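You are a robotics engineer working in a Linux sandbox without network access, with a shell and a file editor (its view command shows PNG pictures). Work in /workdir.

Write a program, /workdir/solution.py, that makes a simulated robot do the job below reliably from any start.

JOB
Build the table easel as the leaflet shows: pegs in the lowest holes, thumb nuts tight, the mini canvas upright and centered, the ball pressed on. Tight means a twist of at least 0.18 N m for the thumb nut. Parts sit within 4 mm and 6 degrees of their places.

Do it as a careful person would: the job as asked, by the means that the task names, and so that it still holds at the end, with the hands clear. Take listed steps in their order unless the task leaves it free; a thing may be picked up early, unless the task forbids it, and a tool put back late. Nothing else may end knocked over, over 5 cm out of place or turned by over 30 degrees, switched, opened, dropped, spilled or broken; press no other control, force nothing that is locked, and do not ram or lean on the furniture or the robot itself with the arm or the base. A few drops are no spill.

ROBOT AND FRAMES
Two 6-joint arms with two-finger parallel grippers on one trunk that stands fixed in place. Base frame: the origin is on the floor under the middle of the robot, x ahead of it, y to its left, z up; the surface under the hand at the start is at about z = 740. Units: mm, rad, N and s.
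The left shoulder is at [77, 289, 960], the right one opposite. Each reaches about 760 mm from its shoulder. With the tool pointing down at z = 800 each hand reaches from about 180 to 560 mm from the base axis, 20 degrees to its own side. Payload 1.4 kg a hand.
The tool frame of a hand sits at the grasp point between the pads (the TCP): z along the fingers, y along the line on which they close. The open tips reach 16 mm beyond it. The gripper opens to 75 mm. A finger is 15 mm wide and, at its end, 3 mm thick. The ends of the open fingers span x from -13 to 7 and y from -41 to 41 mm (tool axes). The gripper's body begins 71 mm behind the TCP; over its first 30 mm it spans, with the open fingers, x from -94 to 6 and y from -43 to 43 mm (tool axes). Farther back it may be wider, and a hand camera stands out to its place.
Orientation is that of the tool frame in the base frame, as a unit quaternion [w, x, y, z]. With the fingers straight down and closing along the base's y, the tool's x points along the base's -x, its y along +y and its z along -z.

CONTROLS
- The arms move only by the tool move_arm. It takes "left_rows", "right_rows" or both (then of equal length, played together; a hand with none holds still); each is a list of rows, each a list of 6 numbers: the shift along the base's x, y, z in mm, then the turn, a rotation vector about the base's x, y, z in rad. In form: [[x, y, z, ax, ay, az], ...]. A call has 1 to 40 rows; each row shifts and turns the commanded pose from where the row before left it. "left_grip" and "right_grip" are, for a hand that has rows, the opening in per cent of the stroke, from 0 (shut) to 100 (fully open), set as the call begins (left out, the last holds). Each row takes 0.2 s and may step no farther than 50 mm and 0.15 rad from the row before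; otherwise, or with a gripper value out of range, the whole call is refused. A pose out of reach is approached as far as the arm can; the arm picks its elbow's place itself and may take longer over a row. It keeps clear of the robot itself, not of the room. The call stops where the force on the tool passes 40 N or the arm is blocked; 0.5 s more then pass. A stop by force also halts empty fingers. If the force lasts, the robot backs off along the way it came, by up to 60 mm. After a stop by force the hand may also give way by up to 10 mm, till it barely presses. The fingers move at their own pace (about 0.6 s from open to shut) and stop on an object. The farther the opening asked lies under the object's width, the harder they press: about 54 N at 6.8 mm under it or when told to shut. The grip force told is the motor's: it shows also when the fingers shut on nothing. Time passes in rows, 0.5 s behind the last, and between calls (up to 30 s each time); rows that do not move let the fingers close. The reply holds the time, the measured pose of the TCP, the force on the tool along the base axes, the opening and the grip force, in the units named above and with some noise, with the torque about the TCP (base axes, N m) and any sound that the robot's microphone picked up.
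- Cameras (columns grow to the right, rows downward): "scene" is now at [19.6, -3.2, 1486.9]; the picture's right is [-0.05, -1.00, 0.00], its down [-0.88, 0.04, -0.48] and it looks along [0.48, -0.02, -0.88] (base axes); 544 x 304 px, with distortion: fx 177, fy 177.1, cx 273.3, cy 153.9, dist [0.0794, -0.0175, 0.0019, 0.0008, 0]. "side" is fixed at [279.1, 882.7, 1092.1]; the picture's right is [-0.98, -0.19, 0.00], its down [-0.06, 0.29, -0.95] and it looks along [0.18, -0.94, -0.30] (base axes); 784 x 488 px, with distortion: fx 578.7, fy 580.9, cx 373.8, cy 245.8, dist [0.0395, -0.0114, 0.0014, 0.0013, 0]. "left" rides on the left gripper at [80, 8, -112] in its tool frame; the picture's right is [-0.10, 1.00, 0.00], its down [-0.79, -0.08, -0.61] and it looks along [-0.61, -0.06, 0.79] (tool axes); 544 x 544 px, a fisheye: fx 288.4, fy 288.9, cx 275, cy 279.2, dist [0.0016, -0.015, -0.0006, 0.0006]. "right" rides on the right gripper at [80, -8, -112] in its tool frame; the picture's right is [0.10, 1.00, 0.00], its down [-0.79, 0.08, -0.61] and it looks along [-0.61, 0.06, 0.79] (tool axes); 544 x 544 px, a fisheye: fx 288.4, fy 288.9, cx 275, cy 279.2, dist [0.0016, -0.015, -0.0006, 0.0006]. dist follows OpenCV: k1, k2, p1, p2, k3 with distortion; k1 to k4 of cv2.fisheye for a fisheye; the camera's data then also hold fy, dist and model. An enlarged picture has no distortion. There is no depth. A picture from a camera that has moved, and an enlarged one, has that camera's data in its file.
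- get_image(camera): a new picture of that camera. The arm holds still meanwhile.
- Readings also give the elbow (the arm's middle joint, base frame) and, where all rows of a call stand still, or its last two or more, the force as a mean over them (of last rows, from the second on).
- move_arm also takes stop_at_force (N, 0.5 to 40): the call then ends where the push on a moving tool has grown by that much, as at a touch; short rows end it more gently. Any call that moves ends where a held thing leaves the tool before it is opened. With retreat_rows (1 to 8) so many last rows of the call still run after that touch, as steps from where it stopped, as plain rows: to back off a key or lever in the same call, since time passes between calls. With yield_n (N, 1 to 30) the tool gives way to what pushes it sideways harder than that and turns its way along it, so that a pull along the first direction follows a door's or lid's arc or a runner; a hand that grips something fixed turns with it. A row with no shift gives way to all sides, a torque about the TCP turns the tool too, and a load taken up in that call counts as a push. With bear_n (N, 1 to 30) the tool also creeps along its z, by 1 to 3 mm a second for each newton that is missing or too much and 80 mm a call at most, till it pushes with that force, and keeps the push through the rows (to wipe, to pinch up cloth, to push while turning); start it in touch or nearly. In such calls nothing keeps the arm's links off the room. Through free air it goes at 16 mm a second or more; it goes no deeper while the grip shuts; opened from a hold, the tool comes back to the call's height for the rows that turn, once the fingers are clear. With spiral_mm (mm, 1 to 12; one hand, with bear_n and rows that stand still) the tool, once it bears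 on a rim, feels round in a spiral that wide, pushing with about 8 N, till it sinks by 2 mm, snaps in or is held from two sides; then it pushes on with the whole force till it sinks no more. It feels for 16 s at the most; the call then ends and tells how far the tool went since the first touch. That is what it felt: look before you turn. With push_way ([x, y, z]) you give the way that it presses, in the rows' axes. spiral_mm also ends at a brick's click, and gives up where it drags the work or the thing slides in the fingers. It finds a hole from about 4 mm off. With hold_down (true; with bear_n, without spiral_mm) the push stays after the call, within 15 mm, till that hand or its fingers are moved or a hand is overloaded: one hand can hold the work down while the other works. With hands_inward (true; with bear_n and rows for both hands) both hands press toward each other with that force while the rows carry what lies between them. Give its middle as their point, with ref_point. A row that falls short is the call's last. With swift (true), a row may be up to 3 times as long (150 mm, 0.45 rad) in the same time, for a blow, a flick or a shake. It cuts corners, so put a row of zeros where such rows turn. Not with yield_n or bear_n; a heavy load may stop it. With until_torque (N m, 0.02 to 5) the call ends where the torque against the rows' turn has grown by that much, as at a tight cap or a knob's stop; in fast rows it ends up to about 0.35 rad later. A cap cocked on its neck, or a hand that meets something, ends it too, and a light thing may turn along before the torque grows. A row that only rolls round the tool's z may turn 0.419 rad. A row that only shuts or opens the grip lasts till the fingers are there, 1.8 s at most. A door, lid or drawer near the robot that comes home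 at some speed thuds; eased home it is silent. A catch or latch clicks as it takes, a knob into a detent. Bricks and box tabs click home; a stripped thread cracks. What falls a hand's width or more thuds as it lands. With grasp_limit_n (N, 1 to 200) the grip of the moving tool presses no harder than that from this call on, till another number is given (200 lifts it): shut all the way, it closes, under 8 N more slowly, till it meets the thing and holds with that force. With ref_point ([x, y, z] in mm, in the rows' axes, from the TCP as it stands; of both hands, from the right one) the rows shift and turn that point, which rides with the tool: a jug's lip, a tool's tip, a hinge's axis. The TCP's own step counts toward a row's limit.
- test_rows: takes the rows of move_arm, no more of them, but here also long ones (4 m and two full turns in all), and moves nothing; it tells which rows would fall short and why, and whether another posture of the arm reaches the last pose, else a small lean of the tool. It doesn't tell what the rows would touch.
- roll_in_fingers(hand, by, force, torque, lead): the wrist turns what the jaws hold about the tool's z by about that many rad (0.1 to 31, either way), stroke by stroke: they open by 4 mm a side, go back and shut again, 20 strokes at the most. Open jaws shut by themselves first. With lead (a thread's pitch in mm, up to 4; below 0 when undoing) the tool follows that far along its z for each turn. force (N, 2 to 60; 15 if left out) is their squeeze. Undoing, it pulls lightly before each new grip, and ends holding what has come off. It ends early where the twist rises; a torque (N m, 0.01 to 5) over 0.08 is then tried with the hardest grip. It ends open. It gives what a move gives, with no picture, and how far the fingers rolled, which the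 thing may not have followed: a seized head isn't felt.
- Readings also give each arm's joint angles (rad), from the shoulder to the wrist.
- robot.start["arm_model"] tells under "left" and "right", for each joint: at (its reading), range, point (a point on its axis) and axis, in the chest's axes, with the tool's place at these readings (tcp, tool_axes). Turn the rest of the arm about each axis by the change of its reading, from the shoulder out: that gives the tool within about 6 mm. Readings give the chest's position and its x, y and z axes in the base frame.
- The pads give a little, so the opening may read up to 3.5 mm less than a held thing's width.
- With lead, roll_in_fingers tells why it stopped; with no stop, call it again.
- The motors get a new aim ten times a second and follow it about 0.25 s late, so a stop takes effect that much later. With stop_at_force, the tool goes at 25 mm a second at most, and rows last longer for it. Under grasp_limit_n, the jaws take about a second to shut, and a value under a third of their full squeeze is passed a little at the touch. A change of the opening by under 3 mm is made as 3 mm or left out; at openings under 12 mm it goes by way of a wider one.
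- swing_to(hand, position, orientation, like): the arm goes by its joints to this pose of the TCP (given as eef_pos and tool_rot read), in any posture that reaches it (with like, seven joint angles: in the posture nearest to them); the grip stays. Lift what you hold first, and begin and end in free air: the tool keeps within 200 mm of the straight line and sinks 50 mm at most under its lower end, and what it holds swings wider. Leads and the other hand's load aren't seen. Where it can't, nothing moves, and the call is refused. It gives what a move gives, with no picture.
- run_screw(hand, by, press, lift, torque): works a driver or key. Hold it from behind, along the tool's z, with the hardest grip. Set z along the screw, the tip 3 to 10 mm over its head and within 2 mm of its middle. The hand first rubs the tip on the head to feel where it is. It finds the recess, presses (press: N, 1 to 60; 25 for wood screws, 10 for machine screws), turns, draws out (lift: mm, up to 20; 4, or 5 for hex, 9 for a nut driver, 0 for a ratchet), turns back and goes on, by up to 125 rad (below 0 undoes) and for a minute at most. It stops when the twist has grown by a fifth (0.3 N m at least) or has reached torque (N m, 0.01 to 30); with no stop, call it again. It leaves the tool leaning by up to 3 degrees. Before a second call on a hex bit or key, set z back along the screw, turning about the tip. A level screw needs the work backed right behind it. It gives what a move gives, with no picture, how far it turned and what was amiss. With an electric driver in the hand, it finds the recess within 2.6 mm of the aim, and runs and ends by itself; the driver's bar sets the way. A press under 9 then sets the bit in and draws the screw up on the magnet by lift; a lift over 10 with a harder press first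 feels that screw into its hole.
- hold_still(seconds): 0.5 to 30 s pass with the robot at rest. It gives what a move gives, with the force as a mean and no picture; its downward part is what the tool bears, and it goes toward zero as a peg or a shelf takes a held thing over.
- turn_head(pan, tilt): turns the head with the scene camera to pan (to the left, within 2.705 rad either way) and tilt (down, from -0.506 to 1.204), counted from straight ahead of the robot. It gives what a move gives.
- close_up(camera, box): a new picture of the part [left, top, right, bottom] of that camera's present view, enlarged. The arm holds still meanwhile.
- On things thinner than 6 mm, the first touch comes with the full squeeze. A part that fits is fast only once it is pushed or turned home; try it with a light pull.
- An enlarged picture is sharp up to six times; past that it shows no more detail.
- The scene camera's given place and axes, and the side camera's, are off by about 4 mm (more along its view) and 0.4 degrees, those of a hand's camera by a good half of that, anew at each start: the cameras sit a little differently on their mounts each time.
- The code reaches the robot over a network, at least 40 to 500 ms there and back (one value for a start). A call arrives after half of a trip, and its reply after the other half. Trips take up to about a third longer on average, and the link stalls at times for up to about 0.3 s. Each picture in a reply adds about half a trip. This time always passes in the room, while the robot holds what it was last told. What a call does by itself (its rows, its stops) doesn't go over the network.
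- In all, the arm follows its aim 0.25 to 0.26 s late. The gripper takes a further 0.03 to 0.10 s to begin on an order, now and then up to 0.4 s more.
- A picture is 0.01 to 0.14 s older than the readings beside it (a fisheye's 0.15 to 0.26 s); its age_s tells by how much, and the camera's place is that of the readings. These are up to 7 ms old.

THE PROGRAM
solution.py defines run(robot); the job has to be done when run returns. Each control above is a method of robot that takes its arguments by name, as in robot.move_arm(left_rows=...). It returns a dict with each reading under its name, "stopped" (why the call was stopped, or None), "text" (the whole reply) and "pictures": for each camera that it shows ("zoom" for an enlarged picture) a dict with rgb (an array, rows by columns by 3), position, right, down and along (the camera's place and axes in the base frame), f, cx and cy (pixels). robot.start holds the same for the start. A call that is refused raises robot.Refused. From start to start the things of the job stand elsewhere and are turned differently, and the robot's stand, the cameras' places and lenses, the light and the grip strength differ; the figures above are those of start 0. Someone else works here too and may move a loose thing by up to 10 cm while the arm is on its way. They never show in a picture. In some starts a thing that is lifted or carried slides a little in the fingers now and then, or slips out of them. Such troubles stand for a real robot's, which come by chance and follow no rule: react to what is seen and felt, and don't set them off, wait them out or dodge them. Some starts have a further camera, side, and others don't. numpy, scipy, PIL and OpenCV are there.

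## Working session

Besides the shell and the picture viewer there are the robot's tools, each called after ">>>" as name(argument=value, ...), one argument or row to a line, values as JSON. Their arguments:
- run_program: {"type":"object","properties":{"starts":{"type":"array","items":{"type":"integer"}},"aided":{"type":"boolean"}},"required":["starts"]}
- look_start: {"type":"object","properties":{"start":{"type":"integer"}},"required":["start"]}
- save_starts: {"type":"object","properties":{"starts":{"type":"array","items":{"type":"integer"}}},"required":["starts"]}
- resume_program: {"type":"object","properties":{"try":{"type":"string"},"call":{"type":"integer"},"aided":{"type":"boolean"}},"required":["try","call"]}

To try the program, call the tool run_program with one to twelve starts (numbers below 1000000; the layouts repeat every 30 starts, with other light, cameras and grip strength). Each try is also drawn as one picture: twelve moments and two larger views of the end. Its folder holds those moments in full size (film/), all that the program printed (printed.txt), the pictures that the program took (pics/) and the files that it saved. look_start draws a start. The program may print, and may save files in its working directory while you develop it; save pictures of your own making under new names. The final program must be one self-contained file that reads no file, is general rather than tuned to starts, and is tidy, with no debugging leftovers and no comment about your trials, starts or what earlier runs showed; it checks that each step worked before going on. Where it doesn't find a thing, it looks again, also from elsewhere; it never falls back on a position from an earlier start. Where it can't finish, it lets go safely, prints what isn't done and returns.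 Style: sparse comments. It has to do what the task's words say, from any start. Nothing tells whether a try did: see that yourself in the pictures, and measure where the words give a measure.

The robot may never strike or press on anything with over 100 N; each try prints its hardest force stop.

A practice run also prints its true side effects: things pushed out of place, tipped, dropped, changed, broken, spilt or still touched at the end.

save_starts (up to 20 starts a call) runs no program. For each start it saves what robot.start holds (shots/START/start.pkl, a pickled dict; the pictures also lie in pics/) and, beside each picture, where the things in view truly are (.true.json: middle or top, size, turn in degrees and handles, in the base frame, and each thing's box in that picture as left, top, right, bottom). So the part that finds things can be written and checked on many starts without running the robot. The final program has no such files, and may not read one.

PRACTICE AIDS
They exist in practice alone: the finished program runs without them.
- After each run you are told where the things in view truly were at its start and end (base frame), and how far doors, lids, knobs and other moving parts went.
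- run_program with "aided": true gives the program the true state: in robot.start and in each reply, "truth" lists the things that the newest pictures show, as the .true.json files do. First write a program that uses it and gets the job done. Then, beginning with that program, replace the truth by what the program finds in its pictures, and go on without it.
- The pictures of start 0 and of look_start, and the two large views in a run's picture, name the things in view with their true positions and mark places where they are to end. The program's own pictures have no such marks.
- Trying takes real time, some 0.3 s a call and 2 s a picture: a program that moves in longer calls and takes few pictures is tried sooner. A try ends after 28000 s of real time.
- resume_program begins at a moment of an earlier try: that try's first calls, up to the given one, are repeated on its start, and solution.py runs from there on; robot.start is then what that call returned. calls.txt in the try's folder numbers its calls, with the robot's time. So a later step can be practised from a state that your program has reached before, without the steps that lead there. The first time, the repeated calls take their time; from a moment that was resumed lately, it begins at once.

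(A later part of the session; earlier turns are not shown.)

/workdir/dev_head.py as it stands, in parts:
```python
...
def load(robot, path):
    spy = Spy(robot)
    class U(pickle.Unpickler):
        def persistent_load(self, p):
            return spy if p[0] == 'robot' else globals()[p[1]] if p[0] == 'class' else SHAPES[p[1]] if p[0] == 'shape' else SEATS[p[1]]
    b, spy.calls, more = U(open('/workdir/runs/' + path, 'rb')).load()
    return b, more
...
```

```bash
cd /workdir && cat src/h_plan.py src/i_grips.py src/j_bench.py src/k_handle.py
```

```text
# ---------------------------------------------------------------- room to move

FAR = 45.0
PLATFORM = Node(np.eye(4), shape=Shape(BLACK).box((-100, 170), (-440, 440), (790, 860))
                .box((-80, 40), (-50, 50), (860, 1600)).done())
LIMB_RADII = np.r_[np.full(6, 55.0), np.linspace(52, 42, 7), 38, 38]
BULK_POINTS = np.array([(-44, 0, -130), (-44, 0, -70), (-10, 0, -15), (88, 0, -117), (35, 0, -122)], float)
BULK_RADII = np.array([45.0, 72, 52, 26, 22])


def limb_balls(arm, P, A):
    upper, fore = np.linspace(0, 1, 7)[:6, None], np.linspace(0, 1, 7)[:, None]
    return np.concatenate([P[:, 1:2] * (1 - upper) + P[:, 2:3] * upper, P[:, 2:3] * (1 - fore) + P[:, 3:4] * fore,
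                           P[:, 4:5], P[:, 4:5] + 60 * SIDE[arm.hand] * A[:, 4:5]], 1)


def ball_gaps(a, ra, b, rb):
    return (norm(a[:, :, None] - b[:, None], axis=-1) - ra[:, None] - rb).min((1, 2))


def cloud_gaps(points, radii, T, bodies):
    """The least distance between the bodies and a cloud of balls carried along the poses T."""
    best, middle = np.full(len(T), FAR), (points.min(0) + points.max(0)) / 2
    size, centres = (norm(points - middle, axis=1) + radii).max(), apply(T, [middle])[:, 0]
    for body in bodies:
        back, shape = inv(body.world()), body.shape
        c = apply(back, centres)
        near = np.flatnonzero(norm(np.maximum(0, np.maximum(shape.low - c, c - shape.high)), axis=1) < size + FAR)
        if near.size:
            own = apply(back @ T[near], points)
            boxed = np.maximum(shape.low - own, own - shape.high)
            boxed = np.maximum(np.maximum(boxed[..., 0], boxed[..., 1]), boxed[..., 2]) - radii
            i, j = np.nonzero(boxed < FAR)
            if i.size:
                exact = np.maximum(shape.distance(own[i, j]) - radii[j], boxed[i, j])
                np.minimum.at(best, near[i], exact)
    return best


def table_gaps(points, radii, T):
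    return (T[:, 2, :3] @ points.T - radii).min(1) + T[:, 2, 3] - TABLE


def hand_gaps(T, gap, bodies, tip_grace=0.0):
    points = HAND_POINTS + np.outer(HAND_SLIDE * gap, EY)
    best = cloud_gaps(points, HAND_RADII, T, bodies)
    return np.minimum(best, table_gaps(points, HAND_RADII - tip_grace * (points[:, 2] > -12), T))


def part_gaps(kind, T, bodies, table=True):
    points = CLOUDS[kind]
    best = cloud_gaps(points, np.zeros(len(points)), T, bodies)
    return np.minimum(best, table_gaps(points, 0, T)) if table else best


class Space:
    """What one arm has to keep clear of, as it is now or with the given opening and load."""

    def __init__(self, arm, other, bodies, gap, load=None):
        self.arm, self.gap, self.load = arm, gap, load
        self.bodies = [b for b in bodies if b is not arm.held] + [PLATFORM]
        self.other = None
        if other is not None:
            P, A, T = other.links(other.q[None])
            self.other = np.concatenate([limb_balls(other, P, A), apply(T, BULK_POINTS)], 1)

    def limbs(self, q):
        P, A, T = self.arm.links(q)
        balls, bulk = limb_balls(self.arm, P, A), apply(T, BULK_POINTS)
        best = np.minimum((balls[..., 2] - LIMB_RADII).min(1) - TABLE,
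                          ball_gaps(bulk, BULK_RADII, balls[:, :10], LIMB_RADII[:10]))
        for body in self.bodies:
            own = apply(inv(body.world()), balls[:, 3:])
            boxed = norm(np.maximum(0, np.maximum(body.shape.low - own, own - body.shape.high)), axis=-1)
            if (boxed - LIMB_RADII[3:]).min() < FAR:
                exact = np.maximum(body.shape.distance(own.reshape(-1, 3)).reshape(boxed.shape), boxed)
                best = np.minimum(best, (exact - LIMB_RADII[3:]).min(1))
        radii = np.r_[LIMB_RADII, BULK_RADII]
        if self.other is not None:
            best = np.minimum(best, ball_gaps(np.concatenate([balls, bulk], 1), radii, self.other, radii) - 15)
        if self.load is not None:
            points = apply(T @ self.load[1], CLOUDS[self.load[0]][::6])
            best = np.minimum(best, ball_gaps(points, np.zeros(points.shape[1]), balls[:, :13], LIMB_RADII[:13]))
            if self.other is not None:
                best = np.minimum(best, ball_gaps(points, np.zeros(points.shape[1]), self.other, radii) - 15)
        return best

    def gaps(self, q):
        T = self.arm.links(q)[2]
        best = np.minimum(self.limbs(q), hand_gaps(T, self.gap, self.bodies))
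        if self.load is not None:
            best = np.minimum(best, part_gaps(self.load[0], T @ self.load[1], self.bodies))
        return best

    def route(self, goal, margin=25.0, effort=400):
        """Corners of a joint path to the goal; the margin shrinks only near its two ends."""
        ends = np.array([self.arm.q, goal])
        spare = self.gaps(ends) - 1.5

        def free(a, b):
            q = a + (b - a) * np.linspace(0, 1, int(np.abs(b - a).max() / 0.03) + 2)[1:, None]
            need = np.minimum(margin, (spare + 70 * norm(q[:, None] - ends, axis=-1)).min(1))
            return all((self.gaps(q[k::4]) >= need[k::4]).all() for k in (2, 0, 1, 3) if k < len(q))

        if free(*ends):
            return [goal]
        rng = np.random.default_rng(0)
        low, high = Q_LOW + self.arm.offset + 0.08, Q_HIGH + self.arm.offset - 0.08
        low[2] = 0.55
        trees = [[(ends[0], None)], [(ends[1], None)]]
        for i in range(effort):
            side = i % 2
            aim = ends[0] + rng.uniform() * (goal - ends[0]) + rng.normal(size=6) * rng.uniform(0.15, 0.9)
            aim[1] -= 0.25 * rng.uniform()
            aim = np.clip(aim, low, high)
            twig = min(trees[side], key=lambda t: norm(t[0] - aim))
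            aim = twig[0] + (aim - twig[0]) * min(1.0, rng.uniform(0.3, 1.5) / norm(aim - twig[0]))
            if not free(twig[0], aim):
                continue
            trees[side].append((aim, twig))
            meet = min(trees[1 - side], key=lambda t: norm(t[0] - aim))
            if free(aim, meet[0]):
                halves = [[], []]
                for half, twig in ((halves[side], trees[side][-1]), (halves[1 - side], meet)):
                    while twig is not None:
                        half.append(twig[0])
                        twig = twig[1]
                corners, path = halves[0][::-1] + halves[1], [0]
                while path[-1] < len(corners) - 1:
                    at = path[-1]
                    path.append(next(j for j in range(len(corners) - 1, at, -1)
                                     if j == at + 1 or free(corners[at], corners[j])))
                return [corners[j] for j in path[1:]]
        return None


# ---------------------------------------------------------------- where parts are held and where they go

PAD = 8.0
ALL_ROUND = [rot(EZ * a) @ EY for a in np.arange(12) * math.pi / 12]

# Pad point, closing direction, width and dislike, all in the part's own axes.
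GRIPS = {
    "base": [(apply(BEAM, (x, 0, -9)), BEAM[:3, 1], 34, abs(x) / 30) for x in (-35, 0, 35)]
    + [((k * 94, 15, 13), EX, 22, 4) for k in (-1, 1)] + [((0, 68.5, 12), EY, 22, 4)],
    "upright": [((0, 0, z), y, 16, (z - 72) / 60) for z in (72, 95, 125) for y in (EX, EY)],
    "peg": [((0, 0, z), y, 14, 0) for z in (3, 6.5) for y in ALL_ROUND[::2]] + [((0, 0, 19), EZ, 38, 3)],
    "ledge": [((x, 0, 12), EY, 56, abs(x) / 40) for x in (-90, -44, 0, 44, 90)]
    + [((x, 15, 10), EZ, 20, 2) for x in (-40, 0, 40)],
    "rail": [((x, 0, 8), y, w, abs(x) / 30) for x in (-55, -25, 0, 25, 55) for y, w in ((EY, 29), (EZ, 16))],
    "nut": [((0, 0, 11), y, 26, 0) for y in ALL_ROUND] + [((0, 0, 7), EZ, 14, 2)],
    "mast": [((0, 0, z), y, w, abs(z - 128) / 60) for z in (128, 185, 210) for y, w in ((EX, 22), (EY, 12))],
    "canvas": [((x, 0, 133), EY, 18, abs(x) / 35) for x in (-80, -55, -33, 0, 33, 55, 80)],
    "clamp": [((0, y, 18), EX, 50, 0.2) for y in (-16, 0, 16)] + [((0, 0, 18), EY, 58, 1), ((0, -12, 17), EZ, 20, 2)],
    "ball": [((0, 0, 11), y, 26, 0) for y in ALL_ROUND],
}


def grips_for(thing, rough):
    """Tool poses in the part's axes as the fingers come in and once they are shut, with widths and dislikes."""
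    T = thing.world()
    down, found = -T[2, :3], []
    skews = [(0, 0)]
    if rough:
        skews += [(k * a, 0) for k in (-1, 1) for a in (12, 24, 32, 40)[:4 if thing.kind == "canvas" else 2]]
        skews += [(0, k * 22) for k in (-1, 1) if thing.kind != "canvas"]
    for point, y, width, dislike in GRIPS[thing.kind]:
        if abs(down @ y) > 0.3:
            continue
        z = unit(down - (down @ y) * np.asarray(y))
        for pitch in np.arange(-8, 9) * 7.5 * DEG:
            for k in (-1, 1):
                shut = frame(point, rot(np.asarray(y) * pitch) @ z, k * np.asarray(y))
                for lean, twist in skews:
                    skew = pose(R=rot(np.cross(y, z) * lean * DEG) @ rot(z * twist * DEG))
                    coming = shift(*point) @ skew @ inv(shift(*point)) @ shut
                    found.append((coming, shut, width, dislike + abs(pitch) + (abs(lean) + abs(twist)) / 5))
    if not found:
        raise Trouble(f"the {thing.kind} lies so that it can't be taken")
    coming, shut, width, dislike = (np.array(v) for v in zip(*found))
    tips = [(x, y, PAD) for x in (-6, 6) for y in (-1, 1)] * np.c_[np.ones(len(width)), width / 2 + 6,
                                                                   np.ones(len(width))][:, None]
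    lowest = apply(T @ coming, tips)[..., 2].min(1) - TABLE
    back = np.maximum(0, 2 - lowest) / np.maximum(-(T @ coming)[:, 2, 2], 0.1)
    for G in (coming, shut):
        G[:, :3, 3] -= G[:, :3, 2] * (PAD + back[:, None])
    ok = back < 9
    return coming[ok], shut[ok], width[ok], (dislike + back / 4)[ok]


class Seat:
    """A part's place on the easel: its equivalent poses in the beam's axes, and the straight way in."""

    def __init__(self, kind, T, turns, travel, out=EZ):
        self.kind, self.travel, self.out = kind, travel, out
        self.poses = np.array([T @ turn(EZ, 2 * math.pi * i / turns) for i in range(turns)])


HOLE_Z, SHOULDER_Z, STUD_Z = (z - SOCKET_DEPTH for z in (42, 148.4, 176))
LEDGE_Z, RAIL_TOP = HOLE_Z + 7, SHOULDER_Z + 16
SEATS = ([Seat("upright", shift(k * SOCKET_X, 0, -SOCKET_DEPTH), 2, SOCKET_DEPTH) for k in (-1, 1)]
         + [Seat("peg", shift(k * SOCKET_X, -21.2, HOLE_Z) @ turn(EX, -math.pi / 2), 36, 24.8, -EY) for k in (-1, 1)]
         + [Seat("ledge", shift(0, -LEDGE_HOLES, LEDGE_Z), 1, STUD_Z - LEDGE_Z),
            Seat("rail", shift(0, 0, SHOULDER_Z), 2, STUD_Z - SHOULDER_Z)]
         + [Seat("nut", shift(k * SOCKET_X, 0, RAIL_TOP), 24, STUD_Z - RAIL_TOP) for k in (-1, 1)]
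         + [Seat("mast", shift(0, 0, -SOCKET_DEPTH), 2, RAIL_TOP + SOCKET_DEPTH),
            Seat("canvas", shift(0, -24.5, LEDGE_Z + 12), 1, 10),
            Seat("clamp", shift(0, -CLAMP_HOLE, LEDGE_Z + 155), 1, 256 - SOCKET_DEPTH - LEDGE_Z - 162),
            Seat("ball", shift(0, 0, 247.5 - SOCKET_DEPTH), 24, 8.5)])


# ---------------------------------------------------------------- the workbench as the robot knows it

class Trouble(Exception):
    pass


def lying_play(T, across, angle):
    """Play of a thing that can only slide and spin on the table."""
    return np.kron(np.eye(2), T[:3, :3].T)[:, [0, 1, 5]] * (across, across, angle * DEG)


def new_thing(kind, T, across=3.0, angle=2.0):
    thing = Node(T, shape=SHAPES[kind]).put(T, play=lying_play(T, across, angle))
    thing.kind = kind
    return thing


def middle(thing):
    return apply(thing.world(), thing.shape.centre)


class Bench:
    def __init__(self, robot):
        self.robot, self.things, self.fixtures, self.reserved, self.edge = robot, [], [], [], None
        self.arms = [Arm(robot, hand) for hand in SIDE]
        self.rng = np.random.default_rng(1)

    def of_kind(self, kind):
        return [t for t in self.things if t.kind == kind]

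    def other(self, arm):
        return self.arms[1 - self.arms.index(arm)]

    def space(self, arm, gap=None):
        load = None if arm.held is None else (arm.held.kind, arm.held.local())
        return Space(arm, self.other(arm), self.things + self.fixtures, arm.gap if gap is None else gap, load)

    def go(self, arm, q, gap=None, margins=(25, 12, 5)):
        space = self.space(arm, None if gap is None else max(gap, arm.gap))
        for margin in margins:
            corners = space.route(q, margin)
            if corners:
                arm.follow(corners, gap)
                if arm.stopped:
                    raise Trouble(f"the {arm.hand} arm was stopped: {arm.stopped}")
                return
        raise Trouble(f"no free way for the {arm.hand} arm")

    def park(self, arm):
        if np.abs(arm.q - PARKED - arm.offset).max() > 0.1:
            self.go(arm, PARKED + arm.offset)

    def fit(self, arm, views, targets, reach, rounds=3):
        return Fit(views, targets, self.things + [a.fingers for a in self.arms], reach, rounds)

    def in_sight(self, view, things):
        seen = apply(inv(view.node.world()), [middle(t) for t in things])
        return [t for t, p in zip(things, seen) if p[2] > 0.62 * norm(p) and norm(p) < 550]

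    def aim_camera(self, arm):
        fit = Fit([arm.full_view], [arm.fingers], reach=4)
        if fit.quality(arm.fingers) > 0.5:
            fit.keep(arm.lens)
        arm.lens.loosen()

    def viewpoints(self, arm, point, count, near, far):
        """Random joint angles from which the hand's camera sees the point."""
        rng = self.rng
        away = np.c_[rng.normal(size=(count, 2)), np.ones(count)]
        C = np.array([frame(point + unit(w) * rng.uniform(near, far), -w, rng.normal(size=3))
                      @ turn(EX, -rng.uniform(0.25, 0.6)) @ turn(EY, rng.uniform(-0.3, 0.3)) for w in away])
        q, room = arm.joints(C @ inv(arm.lens.T))
        return q[room > 0.15]

    def calibrate(self, arm):
        """Learns the arm's errors by looking at the larger parts from the most telling postures."""
        base = self.of_kind("base")[0]
        marks = [t for t in self.things if t.kind in ("base", "ledge", "rail", "mast", "upright")]
        good = 0
        for _ in range(20):
            mark = base if good < 5 else min(marks, key=lambda t: self.rng.uniform(0, 250) - SIDE[arm.hand] * middle(t)[1])
            q = self.viewpoints(arm, middle(mark), 500, 220, 380)[:60]
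            q = q[self.space(arm).gaps(q) >= FAR] if len(q) else q
            if not len(q):
                continue
            J = arm.slopes(q) / (np.sqrt(np.diag(SCATTER)))[:, None]
            gain = np.linalg.slogdet(np.eye(6) + J @ arm.cov @ np.swapaxes(J, 1, 2))[1]
            self.go(arm, q[np.argmax(gain - 0.6 * np.abs(q - arm.q).max(1))], margins=(FAR - 1, 30))
            view = arm.snap()
            doubt = 4 * math.sqrt(np.trace(arm.tool.play[:3] @ arm.tool.play[:3].T)) + 3
            self.fit(arm, [view], [mark], min(45, 1.5 * doubt), 2)
            seen = self.in_sight(view, self.things)
            fit = self.fit(arm, [view], seen, 7)
            log("calibrate", arm.hand, mark.kind, round(doubt, 1), [(t.kind, round(float(fit.quality(t)), 2)) for t in seen],
                arm.tool.play @ arm.tool.x / MM_DEG)
            if fit.quality(mark) > 0.6:
                for t in seen:
                    if t.x.size and fit.quality(t) > 0.6:
                        fit.keep(t)
                arm.learn(fit)
                good += 1
            for t in seen:
                t.x[:] = 0
            if good == 8:
                return
        if good < 3:
            raise Trouble(f"the {arm.hand} hand's camera can't make out the parts")


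# ---------------------------------------------------------------- taking and putting down

NEVER = 1e3
HOVER = 50.0


def strain(value, ample, least):
    """A cost that grows as a margin shrinks from ample to least."""
    return np.where(value < least, NEVER, 4 * (np.maximum(0, ample - value) / (ample - least)) ** 2)


class Plan:
    def __init__(self, cost, arm, coming, shut, width, goal):
        self.cost, self.arm, self.coming, self.shut, self.width, self.goal = cost, arm, coming, shut, width, goal
        self.gap = min(75.0, width + 15)


class Handler(Bench):
    def reach_cost(self, arm, T):
        """The cost of runs of tool poses (last axis but two) for the arm's joints."""
        q, room = arm.joints(T)
        jump = np.abs(np.diff(q, axis=-2)).max((-1, -2)) > 0.9
        return strain(room.min(-1), 0.25, 0.03) + NEVER * jump

    def room_cost(self, arm, T, gaps, bodies):
        """The cost of runs of tool poses for what they pass close to."""
        cost = np.zeros(len(T))
        for gap in np.unique(gaps):
            runs = T[gaps == gap]
            flat = runs.reshape(-1, 4, 4)
            clear = np.minimum(hand_gaps(flat, gap, bodies + [PLATFORM], 5),
                               Space(arm, None, bodies, gap).limbs(arm.joints(flat)[0]) + 4)
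            cost[gaps == gap] = strain(clear.reshape(len(runs), -1).min(1), 7, 1)
        return cost

    def approach(self, T):
        """Tool poses on the way down to grips T."""
        away = -0.6 * T[..., :3, 2] + 0.4 * EZ
        return np.stack([moved(T, away * s) for s in (0, 20, HOVER)], -3)

    def pick_costs(self, arm, thing, T, coming, width, cost, most=120):
        runs = self.approach(T @ coming)
        cost = cost + self.reach_cost(arm, runs)
        order = np.argsort(cost)
        best, rest = order[:most][cost[order[:most]] < NEVER], order[most:]
        cost[rest] = NEVER
        stand_in = Node(T, shape=thing.shape)
        bodies = [t for t in self.things if t is not thing] + self.fixtures
        cost[best] += self.room_cost(arm, runs[best], np.minimum(75, width[best] + 15), bodies)
        own = hand_gaps(runs[best, 0], 75, [stand_in], NEVER) if thing.kind != "base" else np.full(len(best), FAR)
        cost[best] += strain(own, 4, 0)
        return cost

    def spots(self, thing, count=500):
        """Free places on the table, with the part lying as it does now."""
        T, rng = thing.world(), self.rng
        T = moved(T, -middle(thing) * (1, 1, 0))
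        spots = np.array([shift(rng.uniform(self.edge + 30, 560), rng.uniform(-380, 450)) @ turn(EZ, rng.uniform(0, 7))
                          @ T for _ in range(count)])
        spots = spots[apply(spots, CLOUDS[thing.kind][::4])[..., 0].min(1) > self.edge + 12]
        bodies = [t for t in self.things if t is not thing] + self.fixtures + self.reserved
        clear = part_gaps(thing.kind, spots, bodies, table=False)
        return spots[clear > 14], strain(clear[clear > 14], FAR, 14) / 2

    def look_at(self, arm, thing, reach):
        view = arm.snap(apply(thing.world(), thing.shape.centre + (thing.shape.radius + reach + 8) * OCTAHEDRON))
        seen = [thing] + [t for t in self.in_sight(view, self.things) if t is not thing and t.parent is None]
        self.fit(arm, [view], [thing], reach, 2)
        fit = self.fit(arm, [view], seen[:1], 4, 2)
        log("look", thing.kind, round(fit.quality(thing), 2), thing.play @ thing.x / MM_DEG, arm.tool.play @ arm.tool.x / MM_DEG)
        if fit.quality(thing) < 0.55:
            thing.x[:] = 0
            return False
        fit.keep(thing)
        arm.learn(fit)
        return True

    def check_hold(self, arm, reach=6):
        thing = arm.held
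        view = arm.snap(apply(arm.T, (10, 0, 10) + min(thing.shape.radius + 18, 110) * OCTAHEDRON))
        arm.tool.loosen()
        fit = self.fit(arm, [view], [thing], reach)
        log("hold", thing.kind, round(fit.quality(thing), 2), thing.play @ thing.x / MM_DEG, arm.gap)
        if fit.quality(thing) < 0.45:
            thing.x[:] = 0
            return False
        fit.keep(thing)
        return True

    def hold(self, arm, thing, shut, slip=2.0):
        """Hangs the part on the tool; the pads leave it little play across themselves."""
        spread = (slip, 0.4, slip, 1.2, 1.5 * slip, 1.2) * MM_DEG
        thing.put(inv(shut), arm.tool).loosen(np.kron(np.eye(2), shut[:3, :3]) * spread, apply(shut, (0, 0, PAD)))
        arm.held = thing

    def pick(self, thing, plan):
        arm = plan.arm
        self.park(self.other(arm))
        self.go(arm, arm.joints(self.approach(thing.world() @ plan.coming)[-1])[0], plan.gap)
        for i, reach in ((1, 12), (0, 5)):
            T = thing.world()
            thing.put(T, play=lying_play(T, reach / 3, reach / 2))
            if not self.look_at(arm, thing, reach):
                raise Trouble(f"the {thing.kind} isn't where it was")
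            arm.slide(self.approach(thing.world() @ plan.coming)[i], **({} if i else dict(stop_at_force=14)))
        log("at grip", gap_between(thing.world() @ plan.coming, arm.T) / MM_DEG, arm.stopped, arm.force)
        r = arm.set_gap(0)
        log("shut", arm.gap, plan.width, r[arm.hand + "_gripper_force"], arm.force)
        self.hold(arm, thing, plan.shut)
        arm.slide(moved(arm.T, 22 * EZ), 8)
        if abs(arm.gap + 1 - plan.width) > 3.5 or not self.check_hold(arm):
            raise Trouble(f"the {thing.kind} isn't in the fingers")

    def withdraw(self, arm, ways=()):
        """Backs the hand out in a straight line, as far as it takes to have room."""
        space, steps, best = self.space(arm), np.arange(0, 161, 8.0), (-NEVER, None)
        for way in (*ways, -arm.T[:3, 2], EZ, unit(EZ - arm.T[:3, 2])):
            run = np.array([moved(arm.T, way * s) for s in steps])
            q, room = arm.joints(run)
            clear = space.gaps(q)
            fine = np.cumprod((room > 0.02) & (clear > min(2, clear[0] - 1))).astype(bool)
            merit = np.where(fine, np.minimum(clear, 22) - steps / 40 + np.minimum(steps, 32) / 8, -NEVER)
            best = max(best, (merit.max(), run[merit.argmax()]), key=lambda b: b[0])
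        if best[1] is not None:
            arm.slide(best[1], 8)

    def let_go(self, arm, parent=None):
        thing, T = arm.held, arm.held.world()
        arm.set_gap(min(75, arm.gap + 13))
        arm.held = None
        return thing.put(T if parent is None else inv(parent.world()) @ T, parent)

    def put_down(self, arm, T):
        thing = arm.held
        self.go(arm, arm.joints(moved(T, 25 * EZ) @ inv(thing.local()))[0])
        arm.slide(moved(T, 5 * EZ) @ inv(thing.local()), rest=0)
        arm.slide(moved(T, -0.5 * EZ) @ inv(thing.local()), 3, stop_at_force=10, touching=True)
        log("put", arm.stopped, arm.force, gap_between(T, thing.world()) / MM_DEG)
        self.let_go(arm).put(T, play=lying_play(T, 3, 3))
        self.withdraw(arm)

    def transfer_plan(self, thing, spots, spot_costs, rough=True):
        """The best grip that takes a part from where it lies to one of the spots."""
        coming, shut, width, dislike = grips_for(thing, rough)
        bodies, plans = [t for t in self.things if t is not thing] + self.fixtures, []
        for arm in self.arms:
            runs = self.approach(spots[:, None] @ shut)
            there = self.reach_cost(arm, runs) + spot_costs[:, None]
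            here = self.pick_costs(arm, thing, thing.world(), coming, width, dislike + there.min(0)) - there.min(0)
            total = here + there
            s, g = np.unravel_index(np.argsort(total, axis=None)[:150], total.shape)
            s, g = s[total[s, g] < NEVER / 2], g[total[s, g] < NEVER / 2]
            cost = total[s, g] + self.room_cost(arm, runs[s, g], np.minimum(75, width[g] + 13), bodies)
            plans += [Plan(c, arm, coming[j], shut[j], width[j], spots[i]) for c, i, j in zip(cost, s, g) if c < NEVER]
        return min(plans, key=lambda p: p.cost, default=None)

    def seat_costs(self, arm, seat, thing, shut, width, beam):
        """For each grip, the cost of the best of the seat's poses, and that pose."""
        way = np.array([moved(seat.poses, seat.out * s) for s in np.linspace(0, seat.travel + 8, 4)]).swapaxes(0, 1)
        runs = beam @ way[None] @ shut[:, None, None]
        cost = self.reach_cost(arm, runs)
        g, p = np.nonzero(cost < NEVER)
        bodies = [t for t in self.things if t is not thing] + self.fixtures
        cost[g, p] += self.room_cost(arm, runs[g, p], np.minimum(75, width[g] + 10), bodies)
        return cost.min(1), seat.poses[cost.argmin(1)]
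```

View /workdir/start0/pics/000_side.png

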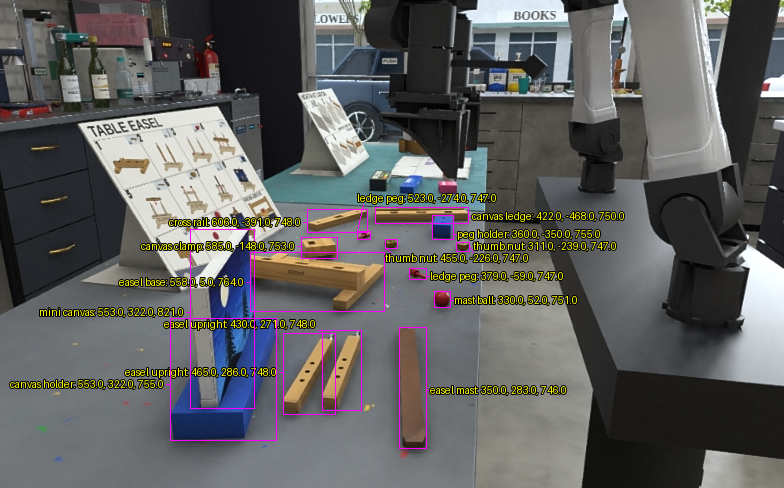

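```bash
cd /workdir && cat lib.py; cat x4.py; python - <<'E'
import json,glob,collections
S=collections.defaultdict(set)
for s in range(20):
    for f in glob.glob(f'shots/{s}/pics/*scene*.true.json')+glob.glob(f'shots/{s}/*scene*.true.json'):
        d=json.load(open(f)); d=d if isinstance(d,list) else d.get('things',d)
        for t in d: S[t['name']].add((tuple(t['size']),round(t['tilt']),round(t['centre'][2])))
for k,v in S.items(): print(k,sorted(v)[:6],len(v))
E
```

```text
import glob,pickle,json,time,sys,os
for _f in sorted(glob.glob('/workdir/src/[a-y]_*.py')): exec(compile(open(_f).read(),_f,'exec'))
np.set_printoptions(precision=2,suppress=True,linewidth=170)
NAMES={'easel base':'base','easel upright':'upright','ledge peg':'peg','canvas ledge':'ledge','cross rail':'rail','thumb nut':'nut','easel mast':'mast','mini canvas':'canvas','canvas clamp':'clamp','mast ball':'ball','canvas holder':'holder','peg holder':'block'}
def truth_pose(t):
    T=pose(t['centre'],rot(EZ*t['yaw']*DEG)@rot(EX*t['tilt']*DEG))
    if t['name']=='mini canvas': return T@turn(EX,-math.pi/2)@shift(0,0,-75)
    if t['name']=='ledge peg': T=T@turn(EX,math.pi)
    return T@shift(0,0,-t['size'][2]/2)
def overlay(fit,view,scale=1):
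    im=cv2.resize(view.rgb,None,fx=scale,fy=scale,interpolation=cv2.INTER_CUBIC)
    for t in fit.traces:
        if t.view is not view: continue
        uv=t.uv+t.offsets()[:,None]*t.across
        for p,h in zip((uv+.5)*scale-.5,t.hit):
            cv2.circle(im,tuple(int(round(c*16)) for c in p),14,(0,255,0) if h>.3 else (255,0,255),-1,cv2.LINE_AA,4)
    return im
def layout(s):
    out={}
    for f in glob.glob(f'/workdir/shots/{s}/pics/*.true.json'):
        for t in json.load(open(f))['things']:
            if t['name'] in NAMES: out[(t['name'],tuple(t['centre']))]=t
    return list(out.values())
def run(robot):
    b = aided(robot)
    for a in b.arms: b.calibrate(a); b.park(a)
    base = b.of_kind('base')[0]
    spots = np.array([shift(440, 40, TABLE) @ turn(EZ, 60 * DEG)])
    clear = part_gaps('base', spots, [t for t in b.things if t is not base], False)
    t = time.process_time(); plan = b.transfer_plan(base, spots, strain(clear, FAR, 4)); log('plan', time.process_time() - t, plan.cost)
    b.pick(base, plan); b.put_down(plan.arm, plan.goal); b.look_at(plan.arm, base, 8)
    b.park(plan.arm)
    a = b.arms[0]; seat = SEATS[0]; up = b.of_kind('upright')[0]
    coming, shut, width, dislike = grips_for(up, False)
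    cost, goals = b.seat_costs(a, seat, up, shut, width, base.world() @ BEAM)
    cost = b.pick_costs(a, up, up.world(), coming, width, cost + dislike + NEVER * (shut[:, 2, 0] > 0) + 3 * shut[:, 2, 2]); i = cost.argmin(); log(np.sort(cost)[:8], shut[i])
    b.pick(up, Plan(0, a, coming[i], shut[i], width[i], None))
    save('a', b, up=up, goal=goals[i])
    go_on(b, up, goals[i])

def go_on(b, up, goal):
    a = b.arms[0]; base = b.of_kind('base')[0]
    def target(h): return base.world() @ BEAM @ moved(goal, EZ * h) @ inv(up.local())
    def rel(): return gap_between(goal, inv(base.world() @ BEAM) @ up.world()) / MM_DEG
    def look():
        v = a.snap(); T = base.world(); base.put(T, play=lying_play(T, 1, .3)); b.hold(a, up, inv(up.local()), .5)
        f = b.fit(a, [v], [base, up], 4); s = np.sqrt(np.diag(f.spread(rel))); f.keep(base); f.keep(up); a.learn(f, False); log('   seen', round(f.quality(base), 2), round(f.quality(up), 2), rel(), s)
    b.go(a, a.joints(target(24 + 25))[0]); look()
    for i in range(8):
        a.slide(target(24 + 2.5)); log('read', rel()); look()
        if norm(rel()[:2]) < .5: break
    save('b', b, up=up, goal=goal)
    for h in (23, 20, 16, 10, 4, 0, -3, -6):
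        r = a.slide(target(h), 2, touching=True); log('in', h, rel(), a.stopped, a.force); look()
        if rel()[2] - h > 5: break
    r = a.play([STILL] * 5, bear_n=10, spiral_mm=3, push_way=list(-(base.world() @ BEAM)[:3, 2])); log('spiral', rel(), a.force); look()
    r = a.play([STILL] * 5, bear_n=25, push_way=list(-(base.world() @ BEAM)[:3, 2])); log('bear', rel(), a.force); look()
    b.let_go(a, base); b.withdraw(a)
    log(truth(b, 'base', 'upright'))
easel base [((210.0, 175.0, 48.0), 0, 764)] 1
easel upright [((16.0, 16.0, 176.0), 90, 748)] 1
ledge peg [((14.0, 14.0, 38.0), 90, 747)] 1
canvas ledge [((220.0, 56.0, 20.0), 0, 750)] 1
cross rail [((170.0, 29.0, 16.0), 0, 748)] 1
easel mast [((22.0, 12.0, 256.0), 90, 746)] 1
mini canvas [((200.0, 150.0, 18.0), 90, 821)] 1
canvas clamp [((50.0, 58.0, 27.0), 0, 753)] 1
thumb nut [((26.0, 26.0, 14.0), 0, 747)] 1
mast ball [((26.0, 26.0, 23.0), 0, 751)] 1
peg holder [((80.0, 40.0, 30.0), 0, 755)] 1
canvas holder [((220.0, 70.0, 30.0), 0, 755)] 1
wine charm box [((60.0, 50.0, 26.0), 0, 753)] 1
varnish jar [((44.0, 44.0, 41.0), 0, 760)] 1
leaflet [((420.0, 193.0, 265.0), 0, 873)] 1
brush box [((180.0, 40.0, 22.0), 0, 751)] 1
```

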